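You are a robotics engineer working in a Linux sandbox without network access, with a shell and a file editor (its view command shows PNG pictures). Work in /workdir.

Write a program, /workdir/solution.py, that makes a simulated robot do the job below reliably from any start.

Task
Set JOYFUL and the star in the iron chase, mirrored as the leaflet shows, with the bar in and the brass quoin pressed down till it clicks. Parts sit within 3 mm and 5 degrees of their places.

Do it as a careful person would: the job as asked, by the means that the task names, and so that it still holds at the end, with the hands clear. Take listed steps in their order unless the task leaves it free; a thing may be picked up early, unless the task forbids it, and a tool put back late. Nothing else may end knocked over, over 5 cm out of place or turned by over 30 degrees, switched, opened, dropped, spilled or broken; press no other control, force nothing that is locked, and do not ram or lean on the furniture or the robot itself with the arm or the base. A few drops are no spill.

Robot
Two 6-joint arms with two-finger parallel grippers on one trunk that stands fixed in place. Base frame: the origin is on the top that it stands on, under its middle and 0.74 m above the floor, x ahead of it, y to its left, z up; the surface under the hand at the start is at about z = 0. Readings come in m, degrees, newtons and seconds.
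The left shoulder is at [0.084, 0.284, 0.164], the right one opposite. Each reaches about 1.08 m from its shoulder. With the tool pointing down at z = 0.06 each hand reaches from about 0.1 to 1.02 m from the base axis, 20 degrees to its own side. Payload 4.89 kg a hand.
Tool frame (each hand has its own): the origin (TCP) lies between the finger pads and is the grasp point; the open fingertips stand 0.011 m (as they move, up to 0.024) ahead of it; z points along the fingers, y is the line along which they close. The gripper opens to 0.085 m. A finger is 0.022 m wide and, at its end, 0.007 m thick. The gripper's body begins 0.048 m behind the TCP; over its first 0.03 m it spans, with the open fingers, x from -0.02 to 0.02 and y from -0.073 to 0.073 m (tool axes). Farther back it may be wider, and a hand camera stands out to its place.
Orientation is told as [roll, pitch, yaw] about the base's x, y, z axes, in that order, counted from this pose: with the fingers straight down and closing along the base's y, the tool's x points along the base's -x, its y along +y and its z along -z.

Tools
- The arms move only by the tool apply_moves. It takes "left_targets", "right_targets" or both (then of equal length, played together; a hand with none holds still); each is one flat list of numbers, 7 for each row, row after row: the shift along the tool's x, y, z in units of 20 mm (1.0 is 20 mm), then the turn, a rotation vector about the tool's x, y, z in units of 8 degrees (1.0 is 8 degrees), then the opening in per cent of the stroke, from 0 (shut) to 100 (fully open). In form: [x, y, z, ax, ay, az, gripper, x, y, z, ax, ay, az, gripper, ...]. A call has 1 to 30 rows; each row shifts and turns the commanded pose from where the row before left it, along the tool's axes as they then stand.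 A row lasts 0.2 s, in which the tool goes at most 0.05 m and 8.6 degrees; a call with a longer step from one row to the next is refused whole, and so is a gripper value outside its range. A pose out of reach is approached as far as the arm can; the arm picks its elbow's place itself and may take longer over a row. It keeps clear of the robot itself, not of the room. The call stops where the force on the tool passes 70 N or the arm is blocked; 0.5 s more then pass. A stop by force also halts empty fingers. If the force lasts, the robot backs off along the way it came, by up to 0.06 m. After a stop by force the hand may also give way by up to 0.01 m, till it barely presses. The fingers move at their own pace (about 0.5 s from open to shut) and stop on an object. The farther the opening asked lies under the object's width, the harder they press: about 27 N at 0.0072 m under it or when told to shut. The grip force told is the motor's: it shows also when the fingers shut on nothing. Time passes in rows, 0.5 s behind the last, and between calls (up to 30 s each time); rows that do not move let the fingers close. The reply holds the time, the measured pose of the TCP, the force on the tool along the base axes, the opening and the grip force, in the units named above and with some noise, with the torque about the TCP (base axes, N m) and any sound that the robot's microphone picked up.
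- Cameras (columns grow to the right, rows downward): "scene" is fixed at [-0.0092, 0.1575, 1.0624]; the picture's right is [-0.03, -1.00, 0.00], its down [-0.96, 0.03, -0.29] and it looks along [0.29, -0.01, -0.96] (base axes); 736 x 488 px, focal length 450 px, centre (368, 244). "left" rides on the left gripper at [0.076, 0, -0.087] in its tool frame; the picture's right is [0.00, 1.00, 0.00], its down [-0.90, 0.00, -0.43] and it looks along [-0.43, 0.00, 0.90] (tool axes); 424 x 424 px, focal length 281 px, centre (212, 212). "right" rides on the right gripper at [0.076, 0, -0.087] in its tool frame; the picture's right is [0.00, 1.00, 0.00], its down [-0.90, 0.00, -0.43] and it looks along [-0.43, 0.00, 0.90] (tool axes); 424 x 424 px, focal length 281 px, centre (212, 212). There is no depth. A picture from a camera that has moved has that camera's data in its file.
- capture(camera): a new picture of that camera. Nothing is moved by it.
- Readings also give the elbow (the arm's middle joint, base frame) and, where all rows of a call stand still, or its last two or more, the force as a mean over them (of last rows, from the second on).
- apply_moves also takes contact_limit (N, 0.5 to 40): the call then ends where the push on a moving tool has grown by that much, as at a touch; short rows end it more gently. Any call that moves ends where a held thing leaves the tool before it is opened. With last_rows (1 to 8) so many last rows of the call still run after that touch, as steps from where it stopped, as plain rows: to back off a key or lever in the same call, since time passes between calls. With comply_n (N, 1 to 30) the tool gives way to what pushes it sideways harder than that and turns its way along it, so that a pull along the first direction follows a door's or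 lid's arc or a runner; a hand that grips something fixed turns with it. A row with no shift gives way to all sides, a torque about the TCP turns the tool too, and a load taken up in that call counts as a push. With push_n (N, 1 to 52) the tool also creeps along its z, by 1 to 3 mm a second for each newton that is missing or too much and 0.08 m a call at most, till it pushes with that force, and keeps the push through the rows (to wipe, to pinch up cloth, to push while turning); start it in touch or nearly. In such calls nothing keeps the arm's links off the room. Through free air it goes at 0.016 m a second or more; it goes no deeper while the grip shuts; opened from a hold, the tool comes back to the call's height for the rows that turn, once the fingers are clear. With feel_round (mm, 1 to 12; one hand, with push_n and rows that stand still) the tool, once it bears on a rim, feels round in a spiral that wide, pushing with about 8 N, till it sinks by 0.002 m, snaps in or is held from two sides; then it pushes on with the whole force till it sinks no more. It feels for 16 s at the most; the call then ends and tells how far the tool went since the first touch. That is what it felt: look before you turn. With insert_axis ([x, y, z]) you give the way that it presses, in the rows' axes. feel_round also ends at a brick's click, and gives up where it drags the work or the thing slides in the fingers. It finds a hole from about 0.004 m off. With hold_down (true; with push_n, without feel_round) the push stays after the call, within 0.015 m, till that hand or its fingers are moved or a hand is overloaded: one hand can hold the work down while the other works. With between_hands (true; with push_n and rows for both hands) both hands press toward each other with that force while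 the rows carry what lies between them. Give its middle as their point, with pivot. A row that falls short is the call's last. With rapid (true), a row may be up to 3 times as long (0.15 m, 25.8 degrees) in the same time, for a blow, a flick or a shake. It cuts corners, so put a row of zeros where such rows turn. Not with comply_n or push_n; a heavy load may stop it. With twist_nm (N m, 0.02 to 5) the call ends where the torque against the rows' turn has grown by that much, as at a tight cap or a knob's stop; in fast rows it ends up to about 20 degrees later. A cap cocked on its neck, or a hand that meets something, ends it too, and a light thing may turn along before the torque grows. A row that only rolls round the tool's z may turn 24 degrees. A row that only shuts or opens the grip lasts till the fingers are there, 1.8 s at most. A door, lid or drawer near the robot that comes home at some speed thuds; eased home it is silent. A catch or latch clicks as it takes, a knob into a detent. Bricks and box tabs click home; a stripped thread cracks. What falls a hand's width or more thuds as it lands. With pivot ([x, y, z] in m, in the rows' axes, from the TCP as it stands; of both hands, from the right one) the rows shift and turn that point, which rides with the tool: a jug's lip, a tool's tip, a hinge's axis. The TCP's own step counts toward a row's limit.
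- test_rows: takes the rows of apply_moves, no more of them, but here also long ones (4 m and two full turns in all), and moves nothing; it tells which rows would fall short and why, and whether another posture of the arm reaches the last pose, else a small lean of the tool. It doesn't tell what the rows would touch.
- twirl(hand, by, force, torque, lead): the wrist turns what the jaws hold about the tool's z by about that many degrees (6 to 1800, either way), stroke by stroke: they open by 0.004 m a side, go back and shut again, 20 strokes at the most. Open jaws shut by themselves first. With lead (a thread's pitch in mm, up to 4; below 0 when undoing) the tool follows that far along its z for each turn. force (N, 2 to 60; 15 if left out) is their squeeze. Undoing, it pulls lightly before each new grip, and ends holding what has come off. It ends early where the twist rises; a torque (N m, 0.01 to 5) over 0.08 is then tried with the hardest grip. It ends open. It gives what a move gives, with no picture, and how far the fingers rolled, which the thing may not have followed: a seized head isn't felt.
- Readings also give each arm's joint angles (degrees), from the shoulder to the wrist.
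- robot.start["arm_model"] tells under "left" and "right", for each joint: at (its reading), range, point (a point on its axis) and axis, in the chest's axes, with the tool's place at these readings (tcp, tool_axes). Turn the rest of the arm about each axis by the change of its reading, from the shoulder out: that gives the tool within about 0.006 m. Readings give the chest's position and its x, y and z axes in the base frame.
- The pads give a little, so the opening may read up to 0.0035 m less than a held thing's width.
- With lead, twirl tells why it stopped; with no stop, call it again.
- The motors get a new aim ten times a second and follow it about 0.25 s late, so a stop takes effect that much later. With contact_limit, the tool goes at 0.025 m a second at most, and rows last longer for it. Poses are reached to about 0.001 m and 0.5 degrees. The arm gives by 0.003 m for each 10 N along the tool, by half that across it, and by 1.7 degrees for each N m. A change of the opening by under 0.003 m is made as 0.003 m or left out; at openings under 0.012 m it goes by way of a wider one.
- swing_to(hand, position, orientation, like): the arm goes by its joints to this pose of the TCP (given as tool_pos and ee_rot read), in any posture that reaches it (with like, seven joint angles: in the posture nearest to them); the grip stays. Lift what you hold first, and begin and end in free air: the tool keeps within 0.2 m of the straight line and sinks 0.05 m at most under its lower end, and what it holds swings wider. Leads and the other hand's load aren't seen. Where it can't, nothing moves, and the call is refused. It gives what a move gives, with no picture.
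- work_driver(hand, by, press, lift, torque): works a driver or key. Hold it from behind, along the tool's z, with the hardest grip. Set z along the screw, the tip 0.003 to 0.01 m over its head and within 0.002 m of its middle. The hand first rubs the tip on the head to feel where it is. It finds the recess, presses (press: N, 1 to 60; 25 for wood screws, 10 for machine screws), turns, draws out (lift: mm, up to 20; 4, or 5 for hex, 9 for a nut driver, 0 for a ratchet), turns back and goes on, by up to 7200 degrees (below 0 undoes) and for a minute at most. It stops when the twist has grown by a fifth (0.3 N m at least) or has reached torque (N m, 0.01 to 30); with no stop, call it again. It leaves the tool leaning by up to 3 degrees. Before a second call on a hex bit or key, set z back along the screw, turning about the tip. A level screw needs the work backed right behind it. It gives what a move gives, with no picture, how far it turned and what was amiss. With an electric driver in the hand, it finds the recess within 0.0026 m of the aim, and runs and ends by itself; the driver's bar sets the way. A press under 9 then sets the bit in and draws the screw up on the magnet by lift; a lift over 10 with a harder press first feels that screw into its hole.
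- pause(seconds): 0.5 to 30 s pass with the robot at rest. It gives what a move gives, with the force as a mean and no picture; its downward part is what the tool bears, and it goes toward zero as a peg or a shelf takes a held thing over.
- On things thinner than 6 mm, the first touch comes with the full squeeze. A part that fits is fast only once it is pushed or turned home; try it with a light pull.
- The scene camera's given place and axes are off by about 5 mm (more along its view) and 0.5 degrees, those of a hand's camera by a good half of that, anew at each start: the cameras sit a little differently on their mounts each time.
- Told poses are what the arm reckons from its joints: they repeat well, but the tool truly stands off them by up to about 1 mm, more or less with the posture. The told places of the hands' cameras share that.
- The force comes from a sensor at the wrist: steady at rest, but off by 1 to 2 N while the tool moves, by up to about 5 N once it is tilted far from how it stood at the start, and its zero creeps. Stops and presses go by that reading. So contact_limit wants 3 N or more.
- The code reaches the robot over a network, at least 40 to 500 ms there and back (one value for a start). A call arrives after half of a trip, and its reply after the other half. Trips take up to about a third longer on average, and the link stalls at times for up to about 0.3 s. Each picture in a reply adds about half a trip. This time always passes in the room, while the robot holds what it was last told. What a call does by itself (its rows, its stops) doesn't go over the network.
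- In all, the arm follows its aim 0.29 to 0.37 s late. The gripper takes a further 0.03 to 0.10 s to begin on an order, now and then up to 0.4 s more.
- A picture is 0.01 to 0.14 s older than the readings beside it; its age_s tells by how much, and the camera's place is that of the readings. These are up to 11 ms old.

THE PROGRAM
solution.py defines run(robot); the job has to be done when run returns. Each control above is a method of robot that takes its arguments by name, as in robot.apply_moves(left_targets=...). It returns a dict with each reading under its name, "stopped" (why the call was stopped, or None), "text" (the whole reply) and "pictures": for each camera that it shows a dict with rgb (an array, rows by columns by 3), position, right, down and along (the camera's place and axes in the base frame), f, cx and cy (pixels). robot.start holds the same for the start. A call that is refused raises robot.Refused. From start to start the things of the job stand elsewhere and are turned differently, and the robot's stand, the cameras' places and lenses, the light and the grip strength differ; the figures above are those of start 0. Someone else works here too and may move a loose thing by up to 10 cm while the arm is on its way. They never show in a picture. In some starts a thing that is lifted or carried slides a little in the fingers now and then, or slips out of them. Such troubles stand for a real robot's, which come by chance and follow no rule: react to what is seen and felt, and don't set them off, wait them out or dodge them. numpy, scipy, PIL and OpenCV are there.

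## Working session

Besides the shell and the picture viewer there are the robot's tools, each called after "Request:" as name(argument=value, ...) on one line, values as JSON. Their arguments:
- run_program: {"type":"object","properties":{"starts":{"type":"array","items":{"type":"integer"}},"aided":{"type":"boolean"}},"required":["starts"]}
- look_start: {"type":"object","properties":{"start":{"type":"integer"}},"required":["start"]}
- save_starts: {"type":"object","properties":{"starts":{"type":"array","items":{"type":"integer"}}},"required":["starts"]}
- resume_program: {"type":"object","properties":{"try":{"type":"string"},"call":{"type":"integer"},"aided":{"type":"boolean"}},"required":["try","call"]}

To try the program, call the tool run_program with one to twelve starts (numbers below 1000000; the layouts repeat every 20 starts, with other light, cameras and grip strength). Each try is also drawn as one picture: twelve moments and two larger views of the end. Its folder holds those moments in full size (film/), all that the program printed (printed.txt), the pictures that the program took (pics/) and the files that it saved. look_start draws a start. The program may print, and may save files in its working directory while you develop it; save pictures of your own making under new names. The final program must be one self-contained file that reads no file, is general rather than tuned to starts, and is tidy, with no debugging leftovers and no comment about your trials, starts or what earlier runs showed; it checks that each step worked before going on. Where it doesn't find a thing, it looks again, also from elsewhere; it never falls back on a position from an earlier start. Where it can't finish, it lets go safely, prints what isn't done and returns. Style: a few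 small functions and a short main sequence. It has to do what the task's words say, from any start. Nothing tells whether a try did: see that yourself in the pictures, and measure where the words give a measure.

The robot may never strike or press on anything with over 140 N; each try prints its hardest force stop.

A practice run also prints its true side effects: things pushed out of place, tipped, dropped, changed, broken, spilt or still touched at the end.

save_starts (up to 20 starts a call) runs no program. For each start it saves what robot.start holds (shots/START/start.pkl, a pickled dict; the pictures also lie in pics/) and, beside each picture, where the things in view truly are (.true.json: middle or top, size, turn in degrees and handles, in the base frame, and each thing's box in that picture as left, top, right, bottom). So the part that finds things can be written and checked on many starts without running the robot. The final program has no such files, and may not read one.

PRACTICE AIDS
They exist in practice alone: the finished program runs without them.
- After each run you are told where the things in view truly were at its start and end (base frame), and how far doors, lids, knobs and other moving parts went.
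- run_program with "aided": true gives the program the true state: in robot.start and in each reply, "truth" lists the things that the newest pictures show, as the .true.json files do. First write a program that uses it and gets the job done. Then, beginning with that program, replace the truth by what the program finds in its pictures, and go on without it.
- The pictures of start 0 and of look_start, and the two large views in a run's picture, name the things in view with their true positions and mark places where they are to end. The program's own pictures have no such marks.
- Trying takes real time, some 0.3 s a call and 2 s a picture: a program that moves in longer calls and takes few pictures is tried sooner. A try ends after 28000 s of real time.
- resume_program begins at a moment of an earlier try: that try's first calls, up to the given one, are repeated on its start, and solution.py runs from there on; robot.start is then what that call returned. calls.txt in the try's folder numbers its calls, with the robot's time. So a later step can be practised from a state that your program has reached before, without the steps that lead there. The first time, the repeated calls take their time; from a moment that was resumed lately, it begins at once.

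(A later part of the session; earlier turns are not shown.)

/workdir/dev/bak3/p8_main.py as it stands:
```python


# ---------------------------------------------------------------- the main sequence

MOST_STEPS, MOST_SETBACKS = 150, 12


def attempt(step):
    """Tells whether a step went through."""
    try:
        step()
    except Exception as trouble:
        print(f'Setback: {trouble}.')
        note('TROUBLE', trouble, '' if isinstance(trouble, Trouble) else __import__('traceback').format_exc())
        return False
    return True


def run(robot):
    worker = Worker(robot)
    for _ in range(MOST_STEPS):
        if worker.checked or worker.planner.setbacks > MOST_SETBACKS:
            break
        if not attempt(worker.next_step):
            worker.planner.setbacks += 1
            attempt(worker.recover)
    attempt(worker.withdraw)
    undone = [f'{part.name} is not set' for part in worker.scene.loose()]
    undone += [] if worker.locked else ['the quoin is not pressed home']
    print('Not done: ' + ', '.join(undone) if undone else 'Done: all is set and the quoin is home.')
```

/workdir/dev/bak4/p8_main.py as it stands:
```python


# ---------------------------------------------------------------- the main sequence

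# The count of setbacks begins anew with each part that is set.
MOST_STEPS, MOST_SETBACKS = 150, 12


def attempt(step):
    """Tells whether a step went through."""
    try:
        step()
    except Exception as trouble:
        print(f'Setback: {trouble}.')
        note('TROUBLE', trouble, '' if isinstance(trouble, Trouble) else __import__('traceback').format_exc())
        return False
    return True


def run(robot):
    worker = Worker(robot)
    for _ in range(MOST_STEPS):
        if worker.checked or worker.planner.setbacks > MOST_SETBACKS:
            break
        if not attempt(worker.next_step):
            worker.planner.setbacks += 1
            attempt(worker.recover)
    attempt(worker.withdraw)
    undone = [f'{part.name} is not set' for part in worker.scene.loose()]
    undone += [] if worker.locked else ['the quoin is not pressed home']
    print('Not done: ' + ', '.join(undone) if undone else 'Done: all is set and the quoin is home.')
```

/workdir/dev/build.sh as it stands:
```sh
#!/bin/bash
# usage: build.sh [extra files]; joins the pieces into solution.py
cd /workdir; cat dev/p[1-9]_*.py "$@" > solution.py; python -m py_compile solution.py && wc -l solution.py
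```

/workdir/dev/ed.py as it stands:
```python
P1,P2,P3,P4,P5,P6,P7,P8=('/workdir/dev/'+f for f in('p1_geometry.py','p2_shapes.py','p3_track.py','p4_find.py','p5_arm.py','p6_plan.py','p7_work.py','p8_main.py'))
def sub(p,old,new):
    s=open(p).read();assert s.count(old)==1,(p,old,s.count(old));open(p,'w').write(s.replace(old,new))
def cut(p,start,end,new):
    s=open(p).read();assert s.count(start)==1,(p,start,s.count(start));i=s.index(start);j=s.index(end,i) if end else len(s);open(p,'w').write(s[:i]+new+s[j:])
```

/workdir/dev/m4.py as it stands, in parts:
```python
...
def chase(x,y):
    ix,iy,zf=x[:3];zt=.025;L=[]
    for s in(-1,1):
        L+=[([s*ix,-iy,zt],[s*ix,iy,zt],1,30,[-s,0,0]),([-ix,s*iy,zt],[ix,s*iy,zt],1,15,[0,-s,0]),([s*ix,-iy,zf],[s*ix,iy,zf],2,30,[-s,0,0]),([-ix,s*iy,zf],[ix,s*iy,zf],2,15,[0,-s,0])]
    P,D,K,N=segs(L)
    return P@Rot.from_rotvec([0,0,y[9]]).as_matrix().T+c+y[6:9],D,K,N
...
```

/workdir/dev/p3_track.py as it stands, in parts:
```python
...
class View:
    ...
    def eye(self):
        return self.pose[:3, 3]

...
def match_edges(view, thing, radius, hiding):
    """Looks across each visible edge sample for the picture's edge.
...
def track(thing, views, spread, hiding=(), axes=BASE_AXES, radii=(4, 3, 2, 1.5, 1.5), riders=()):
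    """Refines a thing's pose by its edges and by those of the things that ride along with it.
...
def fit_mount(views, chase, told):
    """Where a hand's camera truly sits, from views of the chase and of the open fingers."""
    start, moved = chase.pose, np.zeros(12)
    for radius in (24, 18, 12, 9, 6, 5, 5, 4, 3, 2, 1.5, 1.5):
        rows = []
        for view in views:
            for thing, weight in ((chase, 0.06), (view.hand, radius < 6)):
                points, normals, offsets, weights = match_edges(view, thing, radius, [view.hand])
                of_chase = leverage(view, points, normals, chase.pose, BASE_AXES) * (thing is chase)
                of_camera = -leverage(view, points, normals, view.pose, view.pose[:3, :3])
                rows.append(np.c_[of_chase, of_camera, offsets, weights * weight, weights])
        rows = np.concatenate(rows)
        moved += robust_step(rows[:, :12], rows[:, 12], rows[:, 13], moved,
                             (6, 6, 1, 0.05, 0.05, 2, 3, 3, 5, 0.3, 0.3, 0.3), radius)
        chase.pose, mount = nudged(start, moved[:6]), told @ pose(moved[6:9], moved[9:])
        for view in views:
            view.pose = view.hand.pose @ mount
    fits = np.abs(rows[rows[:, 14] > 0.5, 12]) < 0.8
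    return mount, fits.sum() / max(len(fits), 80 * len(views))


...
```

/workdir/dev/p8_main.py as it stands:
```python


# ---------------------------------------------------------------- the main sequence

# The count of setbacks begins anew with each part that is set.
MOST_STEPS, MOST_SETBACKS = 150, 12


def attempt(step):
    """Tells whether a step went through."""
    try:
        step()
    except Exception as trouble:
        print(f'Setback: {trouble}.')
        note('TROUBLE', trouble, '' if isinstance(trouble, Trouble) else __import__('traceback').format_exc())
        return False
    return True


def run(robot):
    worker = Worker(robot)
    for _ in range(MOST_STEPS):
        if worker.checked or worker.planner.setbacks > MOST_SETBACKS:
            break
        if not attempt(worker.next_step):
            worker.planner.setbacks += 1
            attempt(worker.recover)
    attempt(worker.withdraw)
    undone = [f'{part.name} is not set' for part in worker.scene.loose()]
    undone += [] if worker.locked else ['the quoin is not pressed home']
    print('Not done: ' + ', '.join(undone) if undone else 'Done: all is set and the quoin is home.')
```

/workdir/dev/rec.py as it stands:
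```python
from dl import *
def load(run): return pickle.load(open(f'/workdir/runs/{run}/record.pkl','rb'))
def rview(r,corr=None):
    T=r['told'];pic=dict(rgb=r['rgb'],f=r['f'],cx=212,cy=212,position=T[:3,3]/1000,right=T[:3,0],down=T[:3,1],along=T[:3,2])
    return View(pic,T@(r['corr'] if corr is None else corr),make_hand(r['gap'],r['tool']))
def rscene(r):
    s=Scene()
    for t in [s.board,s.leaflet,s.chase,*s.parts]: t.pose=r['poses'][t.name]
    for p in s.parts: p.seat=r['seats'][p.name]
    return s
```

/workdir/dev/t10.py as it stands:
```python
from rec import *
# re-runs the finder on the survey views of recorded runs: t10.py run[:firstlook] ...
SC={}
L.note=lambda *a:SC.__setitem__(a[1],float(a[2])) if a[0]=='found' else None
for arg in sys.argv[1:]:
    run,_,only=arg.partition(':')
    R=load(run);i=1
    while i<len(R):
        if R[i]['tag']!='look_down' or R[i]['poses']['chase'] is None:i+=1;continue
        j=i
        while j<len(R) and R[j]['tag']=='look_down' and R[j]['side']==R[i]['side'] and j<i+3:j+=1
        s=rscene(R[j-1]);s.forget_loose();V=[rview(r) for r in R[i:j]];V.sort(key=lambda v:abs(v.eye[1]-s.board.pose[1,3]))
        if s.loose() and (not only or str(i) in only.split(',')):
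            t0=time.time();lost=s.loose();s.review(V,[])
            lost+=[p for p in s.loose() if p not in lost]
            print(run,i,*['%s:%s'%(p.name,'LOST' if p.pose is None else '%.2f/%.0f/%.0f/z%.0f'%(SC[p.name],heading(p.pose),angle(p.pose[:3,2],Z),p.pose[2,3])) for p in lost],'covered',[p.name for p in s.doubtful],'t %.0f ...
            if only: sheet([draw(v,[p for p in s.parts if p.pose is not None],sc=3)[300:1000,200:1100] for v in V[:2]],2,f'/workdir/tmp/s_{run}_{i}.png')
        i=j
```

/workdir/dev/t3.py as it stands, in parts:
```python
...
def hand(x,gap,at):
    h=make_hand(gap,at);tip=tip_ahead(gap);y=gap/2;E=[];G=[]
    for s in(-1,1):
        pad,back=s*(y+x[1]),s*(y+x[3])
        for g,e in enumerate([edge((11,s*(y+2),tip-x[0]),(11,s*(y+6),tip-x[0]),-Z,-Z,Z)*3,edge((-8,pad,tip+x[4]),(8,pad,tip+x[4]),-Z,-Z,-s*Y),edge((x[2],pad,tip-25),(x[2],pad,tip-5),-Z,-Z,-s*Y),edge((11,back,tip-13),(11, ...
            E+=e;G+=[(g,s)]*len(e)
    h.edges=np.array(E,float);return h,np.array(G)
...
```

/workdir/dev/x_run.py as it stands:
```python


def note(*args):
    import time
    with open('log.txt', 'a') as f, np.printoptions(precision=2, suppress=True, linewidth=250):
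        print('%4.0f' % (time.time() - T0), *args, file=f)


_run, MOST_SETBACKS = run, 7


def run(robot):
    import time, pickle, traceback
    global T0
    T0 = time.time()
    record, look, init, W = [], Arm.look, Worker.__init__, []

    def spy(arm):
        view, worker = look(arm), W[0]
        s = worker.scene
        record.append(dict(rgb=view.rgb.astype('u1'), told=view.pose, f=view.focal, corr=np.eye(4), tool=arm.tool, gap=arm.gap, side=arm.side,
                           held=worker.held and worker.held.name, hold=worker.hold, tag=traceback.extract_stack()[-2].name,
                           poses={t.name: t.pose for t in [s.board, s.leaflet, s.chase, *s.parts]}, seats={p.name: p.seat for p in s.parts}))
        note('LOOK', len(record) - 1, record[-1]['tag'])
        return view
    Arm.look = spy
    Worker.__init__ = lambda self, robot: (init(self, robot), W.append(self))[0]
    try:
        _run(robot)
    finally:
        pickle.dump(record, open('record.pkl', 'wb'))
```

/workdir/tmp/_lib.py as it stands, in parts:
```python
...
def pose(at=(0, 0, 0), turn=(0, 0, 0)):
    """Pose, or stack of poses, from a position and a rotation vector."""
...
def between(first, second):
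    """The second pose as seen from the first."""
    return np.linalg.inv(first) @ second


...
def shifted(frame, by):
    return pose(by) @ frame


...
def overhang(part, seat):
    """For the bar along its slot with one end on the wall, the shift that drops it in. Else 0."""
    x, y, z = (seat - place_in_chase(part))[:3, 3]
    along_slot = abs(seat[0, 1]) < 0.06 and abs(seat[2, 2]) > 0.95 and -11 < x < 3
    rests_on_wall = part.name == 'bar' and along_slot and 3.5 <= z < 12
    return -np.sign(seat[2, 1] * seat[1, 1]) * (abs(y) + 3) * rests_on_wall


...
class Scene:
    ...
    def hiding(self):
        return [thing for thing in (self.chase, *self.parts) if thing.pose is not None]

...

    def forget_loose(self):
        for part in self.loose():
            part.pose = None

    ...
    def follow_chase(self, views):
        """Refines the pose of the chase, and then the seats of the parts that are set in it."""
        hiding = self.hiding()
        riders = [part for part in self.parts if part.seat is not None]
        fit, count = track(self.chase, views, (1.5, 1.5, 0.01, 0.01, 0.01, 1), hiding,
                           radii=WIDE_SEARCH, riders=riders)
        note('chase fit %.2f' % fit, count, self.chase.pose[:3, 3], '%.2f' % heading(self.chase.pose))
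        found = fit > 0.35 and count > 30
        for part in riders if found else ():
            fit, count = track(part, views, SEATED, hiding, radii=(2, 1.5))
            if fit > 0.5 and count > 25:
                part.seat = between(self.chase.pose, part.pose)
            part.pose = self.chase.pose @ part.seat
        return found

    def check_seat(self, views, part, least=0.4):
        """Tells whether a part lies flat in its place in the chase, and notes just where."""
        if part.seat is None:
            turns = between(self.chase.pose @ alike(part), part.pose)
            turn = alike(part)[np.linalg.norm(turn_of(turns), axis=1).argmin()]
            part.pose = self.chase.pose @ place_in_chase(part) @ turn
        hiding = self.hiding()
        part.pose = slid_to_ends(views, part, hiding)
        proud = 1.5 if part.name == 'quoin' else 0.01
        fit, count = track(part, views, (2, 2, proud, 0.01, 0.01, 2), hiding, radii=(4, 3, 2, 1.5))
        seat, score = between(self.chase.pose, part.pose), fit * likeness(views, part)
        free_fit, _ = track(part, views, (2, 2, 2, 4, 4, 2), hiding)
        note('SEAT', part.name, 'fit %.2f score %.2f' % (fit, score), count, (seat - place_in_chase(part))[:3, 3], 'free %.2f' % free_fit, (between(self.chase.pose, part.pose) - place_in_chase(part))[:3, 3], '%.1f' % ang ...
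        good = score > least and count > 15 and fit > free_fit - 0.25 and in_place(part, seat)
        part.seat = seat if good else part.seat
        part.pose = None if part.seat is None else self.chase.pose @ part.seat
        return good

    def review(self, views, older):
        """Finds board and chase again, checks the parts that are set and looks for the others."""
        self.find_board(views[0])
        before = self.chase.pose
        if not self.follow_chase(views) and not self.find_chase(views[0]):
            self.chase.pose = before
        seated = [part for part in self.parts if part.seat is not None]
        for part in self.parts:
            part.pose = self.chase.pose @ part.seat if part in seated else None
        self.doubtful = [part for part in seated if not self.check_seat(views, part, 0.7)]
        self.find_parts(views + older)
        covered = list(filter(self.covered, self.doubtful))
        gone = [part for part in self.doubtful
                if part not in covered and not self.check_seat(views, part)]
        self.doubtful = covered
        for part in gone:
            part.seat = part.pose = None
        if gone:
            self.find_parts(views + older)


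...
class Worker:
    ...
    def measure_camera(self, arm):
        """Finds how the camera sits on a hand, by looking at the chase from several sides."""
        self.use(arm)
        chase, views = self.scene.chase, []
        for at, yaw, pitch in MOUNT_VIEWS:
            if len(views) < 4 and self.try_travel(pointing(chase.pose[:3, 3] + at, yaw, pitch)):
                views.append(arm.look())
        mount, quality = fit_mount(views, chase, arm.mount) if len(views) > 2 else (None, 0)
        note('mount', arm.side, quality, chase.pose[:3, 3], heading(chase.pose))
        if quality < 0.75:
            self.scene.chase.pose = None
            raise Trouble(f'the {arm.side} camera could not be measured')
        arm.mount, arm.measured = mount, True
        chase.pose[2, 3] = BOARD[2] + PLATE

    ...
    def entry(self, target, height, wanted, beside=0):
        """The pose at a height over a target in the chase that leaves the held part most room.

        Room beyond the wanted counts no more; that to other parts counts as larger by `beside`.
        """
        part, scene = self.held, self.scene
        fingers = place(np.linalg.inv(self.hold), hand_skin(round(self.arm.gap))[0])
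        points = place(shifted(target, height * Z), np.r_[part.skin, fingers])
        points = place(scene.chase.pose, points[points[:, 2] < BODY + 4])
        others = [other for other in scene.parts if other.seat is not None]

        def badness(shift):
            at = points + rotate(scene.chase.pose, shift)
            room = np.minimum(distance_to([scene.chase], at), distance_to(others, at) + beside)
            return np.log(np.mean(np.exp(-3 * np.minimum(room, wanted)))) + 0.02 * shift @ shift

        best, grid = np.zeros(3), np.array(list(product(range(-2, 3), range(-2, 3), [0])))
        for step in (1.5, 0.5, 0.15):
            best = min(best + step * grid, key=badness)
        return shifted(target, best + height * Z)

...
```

View /workdir/tmp/a.png

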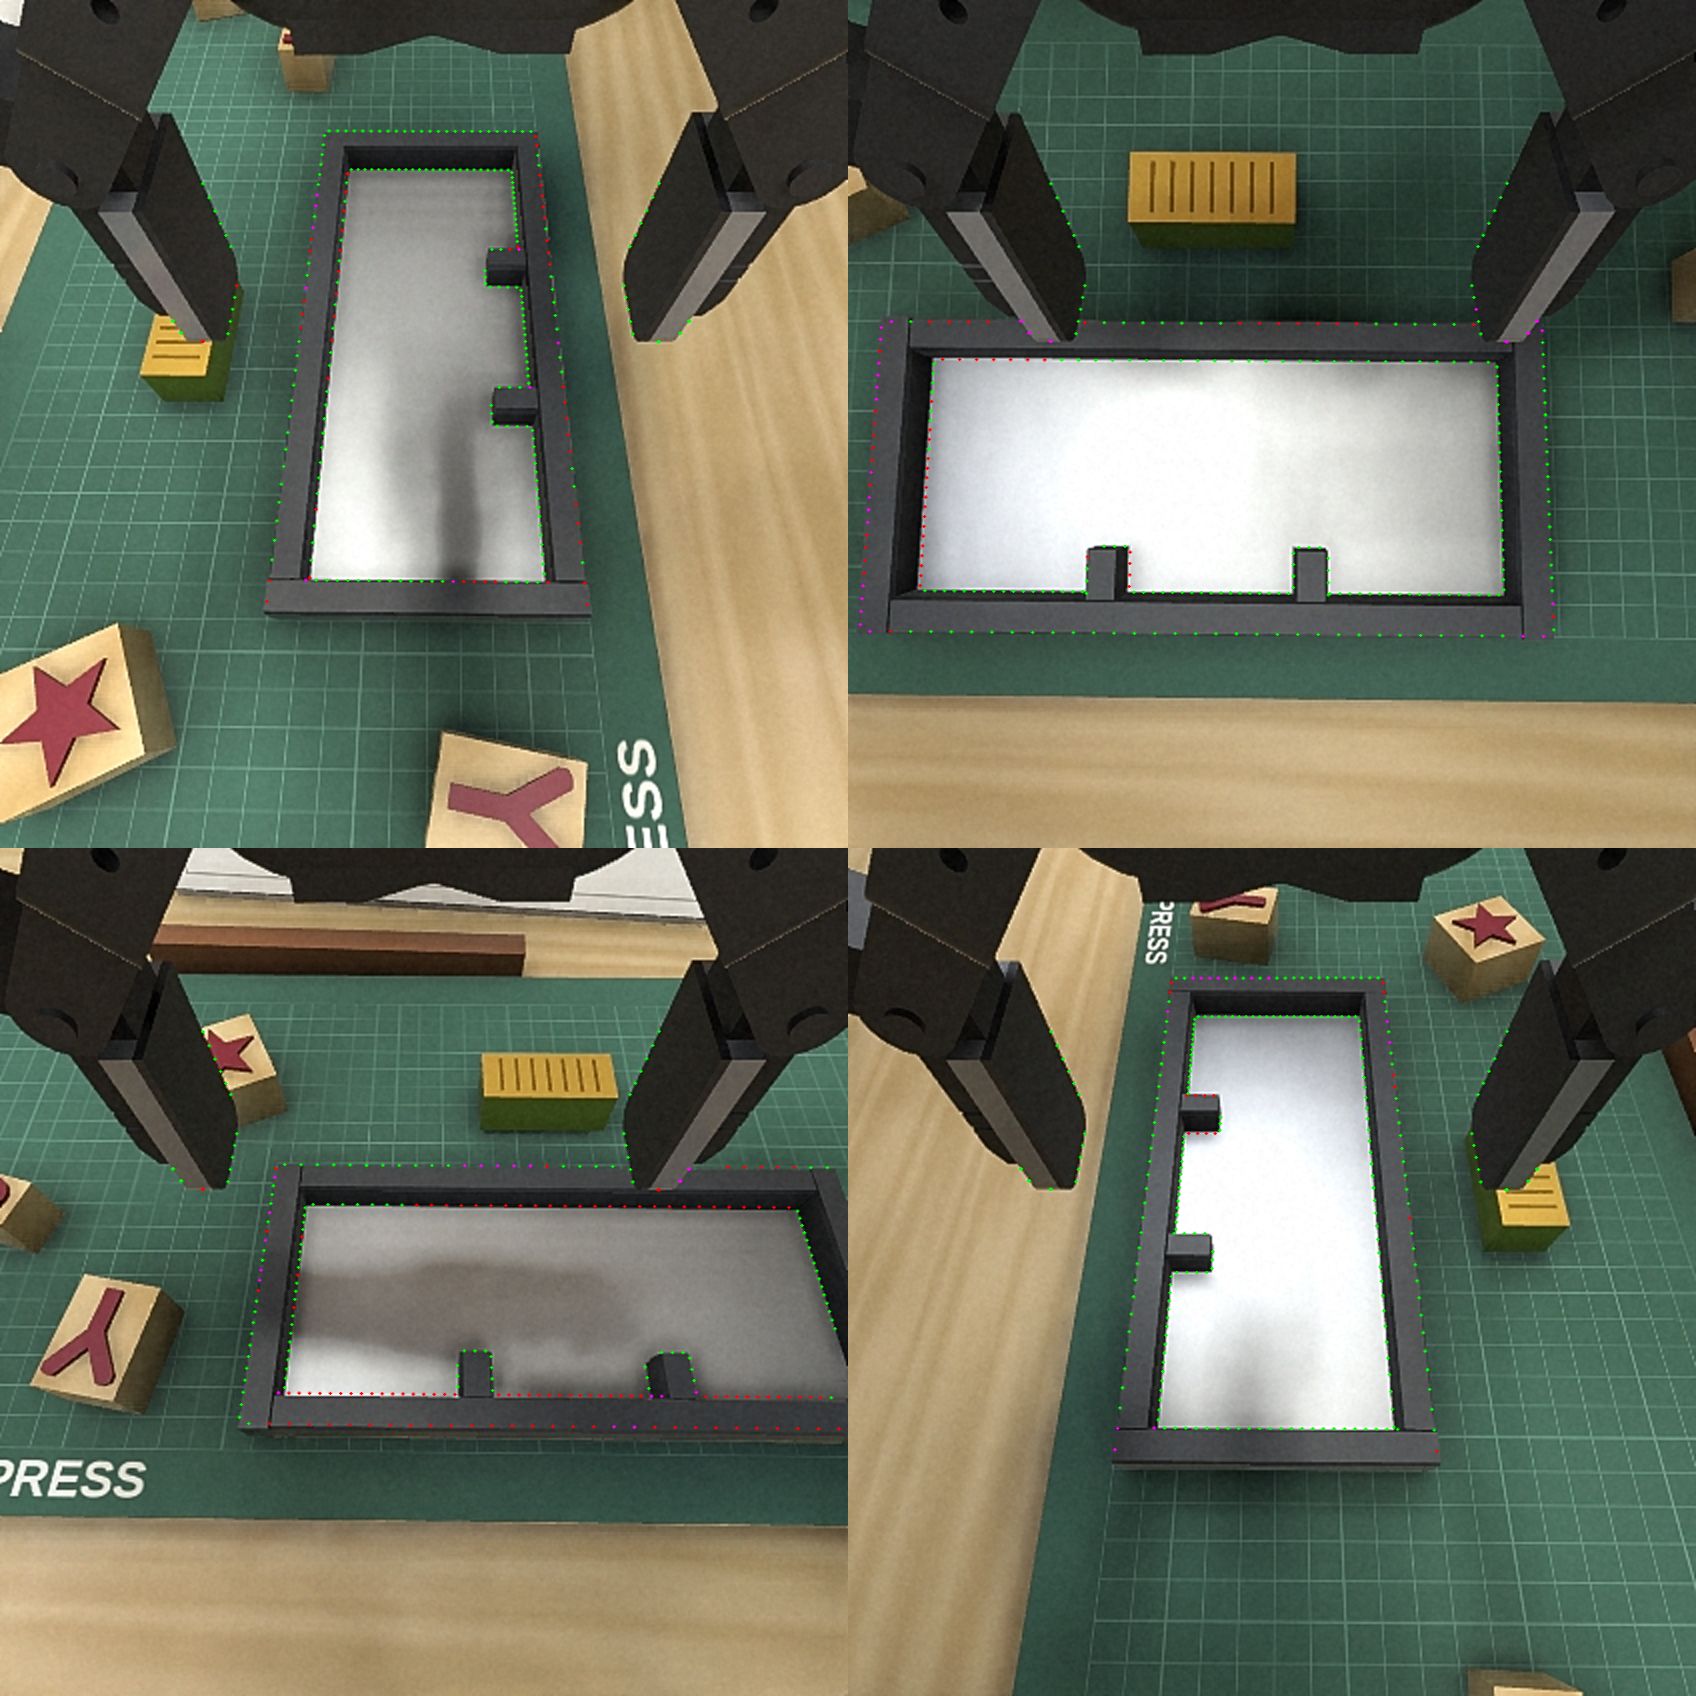

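```bash
cd /workdir/dev; export OMP_NUM_THREADS=1; cat > w23.py <<'E'
from rec import *
SC={}
def nt(*a):
    if a[0]=='SEAT':SC[a[1]]=float(a[2].split()[-1])
L.note=nt
def register(s,views):
    riders=[p for p in s.parts if p.seat is not None];found=[]
    for v in views[::-1]:
        fit,count=track(s.chase,[v],(1.5,1.5,.01,.01,.01,.5),s.hiding(),radii=(3,2,1.5),riders=riders)
        found.append((v,s.chase.pose,fit,count))
    for v,f,fit,count in found:
        if fit>.5 and count>60:
            c=s.chase.pose@np.linalg.inv(f);v.pose=c@v.pose;v.hand.pose=c@v.hand.pose
    return [(between(s.chase.pose,f)[:2,3].round(1).tolist(),round(fit,2),count) for v,f,fit,count in found[:2]]
for d in sorted(glob.glob('/workdir/runs/033_*/record.pkl')):
    R=pickle.load(open(d,'rb'));out=[]
    for reg in(0,1):
        V=[rview(r) for r in R[-3:]];s=rscene(R[-1]);V.sort(key=lambda v:abs(v.eye[1]-s.board.pose[1,3]))
        s.follow_chase(V)
        if reg: info=register(s,V)
        for p in s.parts:s.check_seat(V,p)
        out.append('bar %.2f min %.2f mean %.2f'%(SC['bar'],min(SC.values()),np.mean(list(SC.values()))))
    print(d.split('/')[-2],out,str(info).replace('np.float64',''))
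E
python w23.py > ../tmp/w23.txt &
cat > w24.py <<'E'
from rec import *
def q(V,chase,tols):
    rows=np.concatenate([np.c_[match_edges(v,t,1.5,[v.hand])[2:]] for v in V for t in(chase,v.hand)])
    return [round(float((np.abs(rows[rows[:,1]>.5,0])<t).sum()/max((rows[:,1]>.5).sum(),80*len(V))),2) for t in tols]
for run,side in[('033_start311','right'),('033_start311','left'),('030_start112','right'),('031_start218','left'),('028_start49','left'),('028_start49','right'),('033_start300','left')]:
    R=load(run);rs=[r for r in R if r['tag']=='measure_camera' and r['side']==side][:4]
    for off in((0,0,0),(0,9,0),(9,0,0),(25,0,0),(0,25,0)):
        V=[rview(r) for r in rs];s=rscene(rs[0]);told=between(rs[0]['tool'],rs[0]['told']);s.chase.pose=shifted(s.chase.pose,off)
        m,k=fit_mount(V,s.chase,told);print(run,side,off,'%.2f'%k,q(V,s.chase,(1.2,1.5)),s.chase.pose[:3,3],between(told,m)[:3,3])
E
python w24.py; wait; cat ../tmp/w23.txt
```

```text
033_start311 right (0, 0, 0) 0.83 [0.93, 0.98] [264.92 -74.17  13.14] [ 0.42  2.97 -0.51]
033_start311 right (0, 9, 0) 0.83 [0.93, 0.98] [264.92 -74.14  13.16] [ 0.41  2.96 -0.51]
033_start311 right (9, 0, 0) 0.83 [0.93, 0.98] [264.93 -74.16  13.15] [ 0.42  2.96 -0.51]
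033_start311 right (25, 0, 0) 0.82 [0.94, 0.99] [296.81 -74.39  13.49] [ 0.81  2.77 -0.45]
033_start311 right (0, 25, 0) 0.82 [0.95, 0.98] [264.92 -65.54  13.04] [ 0.35  2.85 -0.48]
033_start311 left (0, 0, 0) 0.97 [0.99, 1.0] [264.85 -74.94  13.39] [-3.05 -2.96 -8.12]
033_start311 left (0, 9, 0) 0.97 [0.99, 1.0] [264.84 -74.93  13.39] [-3.06 -2.96 -8.13]
033_start311 left (9, 0, 0) 0.97 [0.99, 1.0] [264.85 -74.94  13.39] [-3.05 -2.97 -8.12]
033_start311 left (25, 0, 0) 0.97 [0.99, 1.0] [264.86 -74.94  13.39] [-3.04 -2.97 -8.12]
033_start311 left (0, 25, 0) 0.67 [0.75, 0.78] [264.61 -64.59  13.7 ] [ -1.76  -1.11 -21.81]
030_start112 right (0, 0, 0) 0.87 [0.98, 1.0] [ 265.47 -124.55   14.3 ] [-1.92  0.78 -5.75]
030_start112 right (0, 9, 0) 0.87 [0.98, 1.0] [ 265.46 -124.53   14.29] [-1.92  0.79 -5.75]
030_start112 right (9, 0, 0) 0.86 [0.98, 1.0] [ 265.47 -124.55   14.3 ] [-1.92  0.78 -5.75]
030_start112 right (25, 0, 0) 0.86 [0.93, 0.94] [ 277.48 -124.7    14.42] [-1.77  0.58 -5.7 ]
030_start112 right (0, 25, 0) 0.62 [0.81, 0.86] [ 263.61 -112.9    14.7 ] [  0.19   2.2  -19.79]
031_start218 left (0, 0, 0) 0.88 [0.97, 0.99] [215.31 -25.24  13.63] [ 1.24 -0.57  0.48]
031_start218 left (0, 9, 0) 0.88 [0.97, 0.99] [215.31 -25.23  13.63] [ 1.24 -0.57  0.48]
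031_start218 left (9, 0, 0) 0.87 [0.96, 0.99] [215.32 -25.24  13.63] [ 1.24 -0.57  0.48]
031_start218 left (25, 0, 0) 0.87 [0.96, 0.99] [215.33 -25.24  13.63] [ 1.24 -0.58  0.48]
031_start218 left (0, 25, 0) 0.72 [0.87, 0.93] [218.38 -10.82  12.78] [-0.47  2.55  4.54]
028_start49 left (0, 0, 0) 1.00 [1.0, 1.0] [ 265.91 -125.32   13.23] [ 0.61 -5.36 -0.55]
028_start49 left (0, 9, 0) 1.00 [1.0, 1.0] [ 265.91 -125.32   13.23] [ 0.61 -5.36 -0.55]
028_start49 left (9, 0, 0) 1.00 [1.0, 1.0] [ 265.91 -125.32   13.23] [ 0.61 -5.36 -0.54]
028_start49 left (25, 0, 0) 1.00 [1.0, 1.0] [ 265.92 -125.32   13.24] [ 0.61 -5.37 -0.54]
028_start49 left (0, 25, 0) 0.59 [0.75, 0.82] [ 265.38 -118.57   13.62] [ -0.84  -2.83 -15.14]
028_start49 right (0, 0, 0) 0.89 [0.96, 1.0] [ 265.25 -124.32   13.69] [-3.04  0.7   5.04]
028_start49 right (0, 9, 0) 0.89 [0.96, 1.0] [ 265.25 -124.32   13.69] [-3.04  0.7   5.05]
028_start49 right (9, 0, 0) 0.89 [0.96, 1.0] [ 265.26 -124.32   13.69] [-3.04  0.7   5.05]
028_start49 right (25, 0, 0) 0.88 [0.95, 0.96] [ 297.44 -124.43   13.73] [-2.89  0.69  5.03]
028_start49 right (0, 25, 0) 0.66 [0.71, 0.77] [ 263.95 -115.27   13.1 ] [ -1.85   4.82 -13.78]
033_start300 left (0, 0, 0) 0.94 [0.97, 0.99] [214.77 -25.03  13.48] [ 0.35 -1.71  4.86]
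033_start300 left (0, 9, 0) 0.94 [0.97, 0.99] [214.77 -25.02  13.48] [ 0.34 -1.71  4.86]
033_start300 left (9, 0, 0) 0.94 [0.97, 0.99] [214.77 -25.03  13.48] [ 0.34 -1.71  4.86]
033_start300 left (25, 0, 0) 0.85 [0.93, 0.97] [226.39 -24.97  13.53] [ 0.19 -1.8   4.89]
033_start300 left (0, 25, 0) 0.56 [0.68, 0.76] [210.47 -16.88  13.08] [ -0.58  -3.3  -10.81]
033_start300 ['bar 0.87 min 0.87 mean 0.89', 'bar 0.88 min 0.88 mean 0.91'] [([-0.5, 0.2], (0.87), 619), ([-0.2, 0.3], (0.84), 727)]
033_start301 ['bar 0.90 min 0.75 mean 0.83', 'bar 0.90 min 0.83 mean 0.89'] [([0.2, 0.8], (0.79), 735), ([-0.2, -0.6], (0.86), 675)]
033_start302 ['bar 0.80 min 0.80 mean 0.87', 'bar 0.83 min 0.83 mean 0.90'] [([-0.1, 0.1], (0.8), 737), ([-0.6, -0.0], (0.88), 676)]
033_start303 ['bar 0.89 min 0.83 mean 0.87', 'bar 0.89 min 0.86 mean 0.89'] [([0.6, 0.3], (0.8), 729), ([0.3, 0.4], (0.85), 698)]
033_start304 ['bar 0.80 min 0.78 mean 0.82', 'bar 0.86 min 0.84 mean 0.89'] [([-0.0, -1.0], (0.82), 738), ([0.1, 0.4], (0.86), 660)]
033_start305 ['bar 0.80 min 0.80 mean 0.87', 'bar 0.87 min 0.87 mean 0.91'] [([-0.5, 0.4], (0.86), 691), ([-0.4, -0.3], (0.83), 714)]
033_start306 ['bar 0.77 min 0.77 mean 0.85', 'bar 0.82 min 0.82 mean 0.89'] [([0.2, -0.5], (0.82), 695), ([0.3, 0.4], (0.87), 703)]
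033_start307 ['bar 0.86 min 0.86 mean 0.88', 'bar 0.90 min 0.90 mean 0.91'] [([-0.2, 0.1], (0.89), 550), ([-0.6, 0.3], (0.85), 697)]
033_start308 ['bar 0.81 min 0.81 mean 0.91', 'bar 0.83 min 0.83 mean 0.93'] [([-0.2, -0.1], (0.88), 582), ([-0.4, -0.2], (0.85), 591)]
033_start309 ['bar 0.89 min 0.87 mean 0.90', 'bar 0.88 min 0.88 mean 0.90'] [([-0.1, -0.1], (0.87), 697), ([0.1, 0.1], (0.85), 690)]
033_start310 ['bar 0.93 min 0.82 mean 0.89', 'bar 0.94 min 0.83 mean 0.89'] [([-0.1, 0.1], (0.82), 704), ([-0.0, 0.3], (0.83), 703)]
033_start311 ['bar 0.48 min 0.48 mean 0.58', 'bar 0.82 min 0.82 mean 0.92'] [([-1.4, -0.7], (0.86), 569), ([1.4, 1.3], (0.86), 592)]
```

```bash
cd /workdir/dev; export OMP_NUM_THREADS=1; cat > e5.py <<'E'
from ed import *
sub(P3,"fits = np.abs(rows[rows[:, 14] > 0.5, 12]) < 0.8","fits = np.abs(rows[rows[:, 14] > 0.5, 12]) < 1.2")
sub(P7,"if quality < 0.75:","if quality < 0.82:")
sub(P4,'''    def forget_loose(self):''','''    def seated(self):
        return [part for part in self.parts if part.seat is not None]

    def forget_loose(self):''')
sub(P4,'''        hiding = self.hiding()
        riders = [part for part in self.parts if part.seat is not None]
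''','''        hiding, riders = self.hiding(), self.seated()
''')
sub(P4,'''    def check_seat(''','''    def match_views(self, views):
        """Takes up the arm's small errors, so that all views agree with the first on the chase."""
        seen = []
        for view in views[::-1]:
            fit, count = track(self.chase, [view], (1.5, 1.5, 0.01, 0.01, 0.01, 0.5), self.hiding(),
                               radii=(3, 2, 1.5), riders=self.seated())
            if fit > 0.5 and count > 60:
                seen.append((view, self.chase.pose))
        for view, frame in seen:
            error = self.chase.pose @ np.linalg.inv(frame)
            view.pose, view.hand.pose = error @ view.pose, error @ view.hand.pose

    def check_seat(''')
sub(P4,'''        seated = [part for part in self.parts if part.seat is not None]
        for part in self.parts:
            part.pose = self.chase.pose @ part.seat if part in seated else None
        self.doubtful = [part for part in seated if not self.check_seat(views, part, 0.7)]
''','''        for part in self.parts:
            part.pose = None if part.seat is None else self.chase.pose @ part.seat
        self.match_views(views)
        self.doubtful = [part for part in self.seated() if not self.check_seat(views, part, 0.7)]
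''')
sub(P7,'''        others = [other for other in scene.parts if other.seat is not None]
''','''        others = scene.seated()
''')
E
python e5.py; (python t10.py 033_start311 033_start303 033_start305 > ../tmp/t10a.txt &  python t10.py 033_start309 033_start306 029_start103 > ../tmp/t10b.txt; wait); cat ../tmp/t10a.txt ../tmp/t10b.txt | cut -c1-220
```

```text
033_start311 9 J:0.89/73/0/z19 O:0.88/105/0/z19 Y:0.89/170/0/z19 F:LOST U:0.86/68/0/z19 L:0.85/-93/0/z19 star:0.89/25/0/z19 bar:0.88/177/0/z9 quoin:0.67/-0/0/z19 covered [] t 5
033_start311 13 J:0.96/71/0/z19 O:0.91/-75/0/z19 Y:0.89/170/0/z19 F:LOST U:0.86/68/0/z19 L:0.93/-93/0/z19 star:0.95/25/0/z19 bar:0.85/178/0/z9 quoin:0.89/-0/0/z19 covered [] t 4
033_start311 28 F:0.65/91/90/z11 U:0.87/68/0/z19 L:0.95/-93/0/z19 star:0.89/25/0/z19 bar:0.94/178/0/z9 quoin:0.93/-0/0/z19 covered [] t 16
033_start311 57 bar:0.77/1/12/z34 quoin:0.69/-0/0/z19 covered [] t 4
033_start311 60 bar:0.86/-0/0/z23 quoin:0.92/-1/0/z19 covered [] t 2
033_start303 9 J:0.90/-164/0/z19 O:0.89/-72/0/z19 Y:0.86/120/0/z19 F:0.82/-32/0/z19 U:0.85/137/0/z19 L:0.84/-38/0/z19 star:0.95/-90/0/z19 bar:0.85/8/20/z15 quoin:0.64/-0/0/z19 covered [] t 6
033_start303 50 bar:0.73/-0/6/z30 quoin:0.93/-0/0/z19 covered [] t 2
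033_start303 53 bar:0.91/-0/0/z23 quoin:0.94/0/0/z19 covered [] t 2
033_start305 9 J:0.83/-45/0/z19 O:0.85/-7/0/z19 Y:0.82/-124/0/z19 F:0.89/-145/0/z19 U:0.70/80/0/z19 L:0.88/60/0/z19 star:0.76/-174/0/z19 bar:0.90/-0/0/z18 quoin:0.67/-0/0/z19 covered [] t 7
033_start305 44 bar:0.75/-0/5/z31 quoin:0.89/0/0/z19 covered [] t 3
033_start305 47 bar:0.85/0/6/z31 quoin:0.88/-0/0/z19 covered [] t 2
033_start305 52 bar:0.95/89/0/z17 quoin:0.63/-0/0/z19 covered [] t 6
033_start309 9 J:0.92/126/0/z19 O:0.93/-14/0/z19 Y:0.91/-174/0/z19 F:0.90/66/0/z19 U:0.82/-75/0/z19 L:0.78/57/20/z16 star:0.90/-165/0/z19 bar:0.97/0/0/z18 quoin:0.76/46/0/z19 covered [] t 4
033_start309 44 bar:0.71/0/8/z29 quoin:0.83/46/0/z19 covered [] t 2
033_start309 47 bar:0.90/0/0/z23 quoin:0.85/46/0/z19 covered [] t 2
033_start306 9 J:0.81/-108/0/z19 O:0.86/-104/0/z19 Y:0.85/55/0/z19 F:0.83/176/20/z16 U:0.78/-42/0/z19 L:0.81/-65/0/z19 star:0.78/-3/0/z19 bar:0.85/-0/0/z18 quoin:0.65/0/0/z19 covered [] t 8
033_start306 50 bar:0.82/0/8/z29 quoin:0.81/0/0/z19 covered [] t 3
033_start306 53 bar:0.89/1/0/z23 quoin:0.92/0/0/z19 covered [] t 2
029_start103 9 J:0.91/-164/0/z19 O:0.90/-73/0/z19 Y:0.91/120/0/z19 F:0.91/-31/0/z19 U:0.87/137/0/z19 L:0.89/-38/0/z19 star:0.97/-90/0/z19 bar:0.86/7/20/z15 quoin:0.61/0/0/z19 covered [] t 7
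029_start103 37 star:0.85/2/21/z29 bar:0.89/7/20/z15 quoin:0.94/0/0/z19 covered [] t 5
029_start103 43 star:0.94/0/0/z19 bar:0.87/7/20/z15 quoin:0.95/-0/0/z19 L:0.93/6/0/z24 covered [] t 4
029_start103 56 bar:0.70/2/0/z9 quoin:0.68/0/0/z19 covered [] t 13
029_start103 59 bar:0.82/-178/0/z9 quoin:0.92/-0/0/z19 covered [] t 5
029_start103 63 bar:0.90/5/0/z9 quoin:0.92/0/0/z19 covered [] t 4
029_start103 66 bar:0.57/5/0/z9 quoin:0.71/1/0/z19 covered [] t 9
029_start103 69 bar:0.84/5/0/z9 quoin:0.90/0/0/z19 covered [] t 7
029_start103 80 quoin:0.60/163/35/z34 covered [] t 4
```

```bash
cd /workdir/dev; python - <<'E'
from ed import *
sub(P2,"3.5 <= z < 12","3.5 <= z < 14")
E
cd /workdir; bash dev/build.sh dev/x_run.py dev/x_gremlin.py
```

```text
1921 solution.py
```

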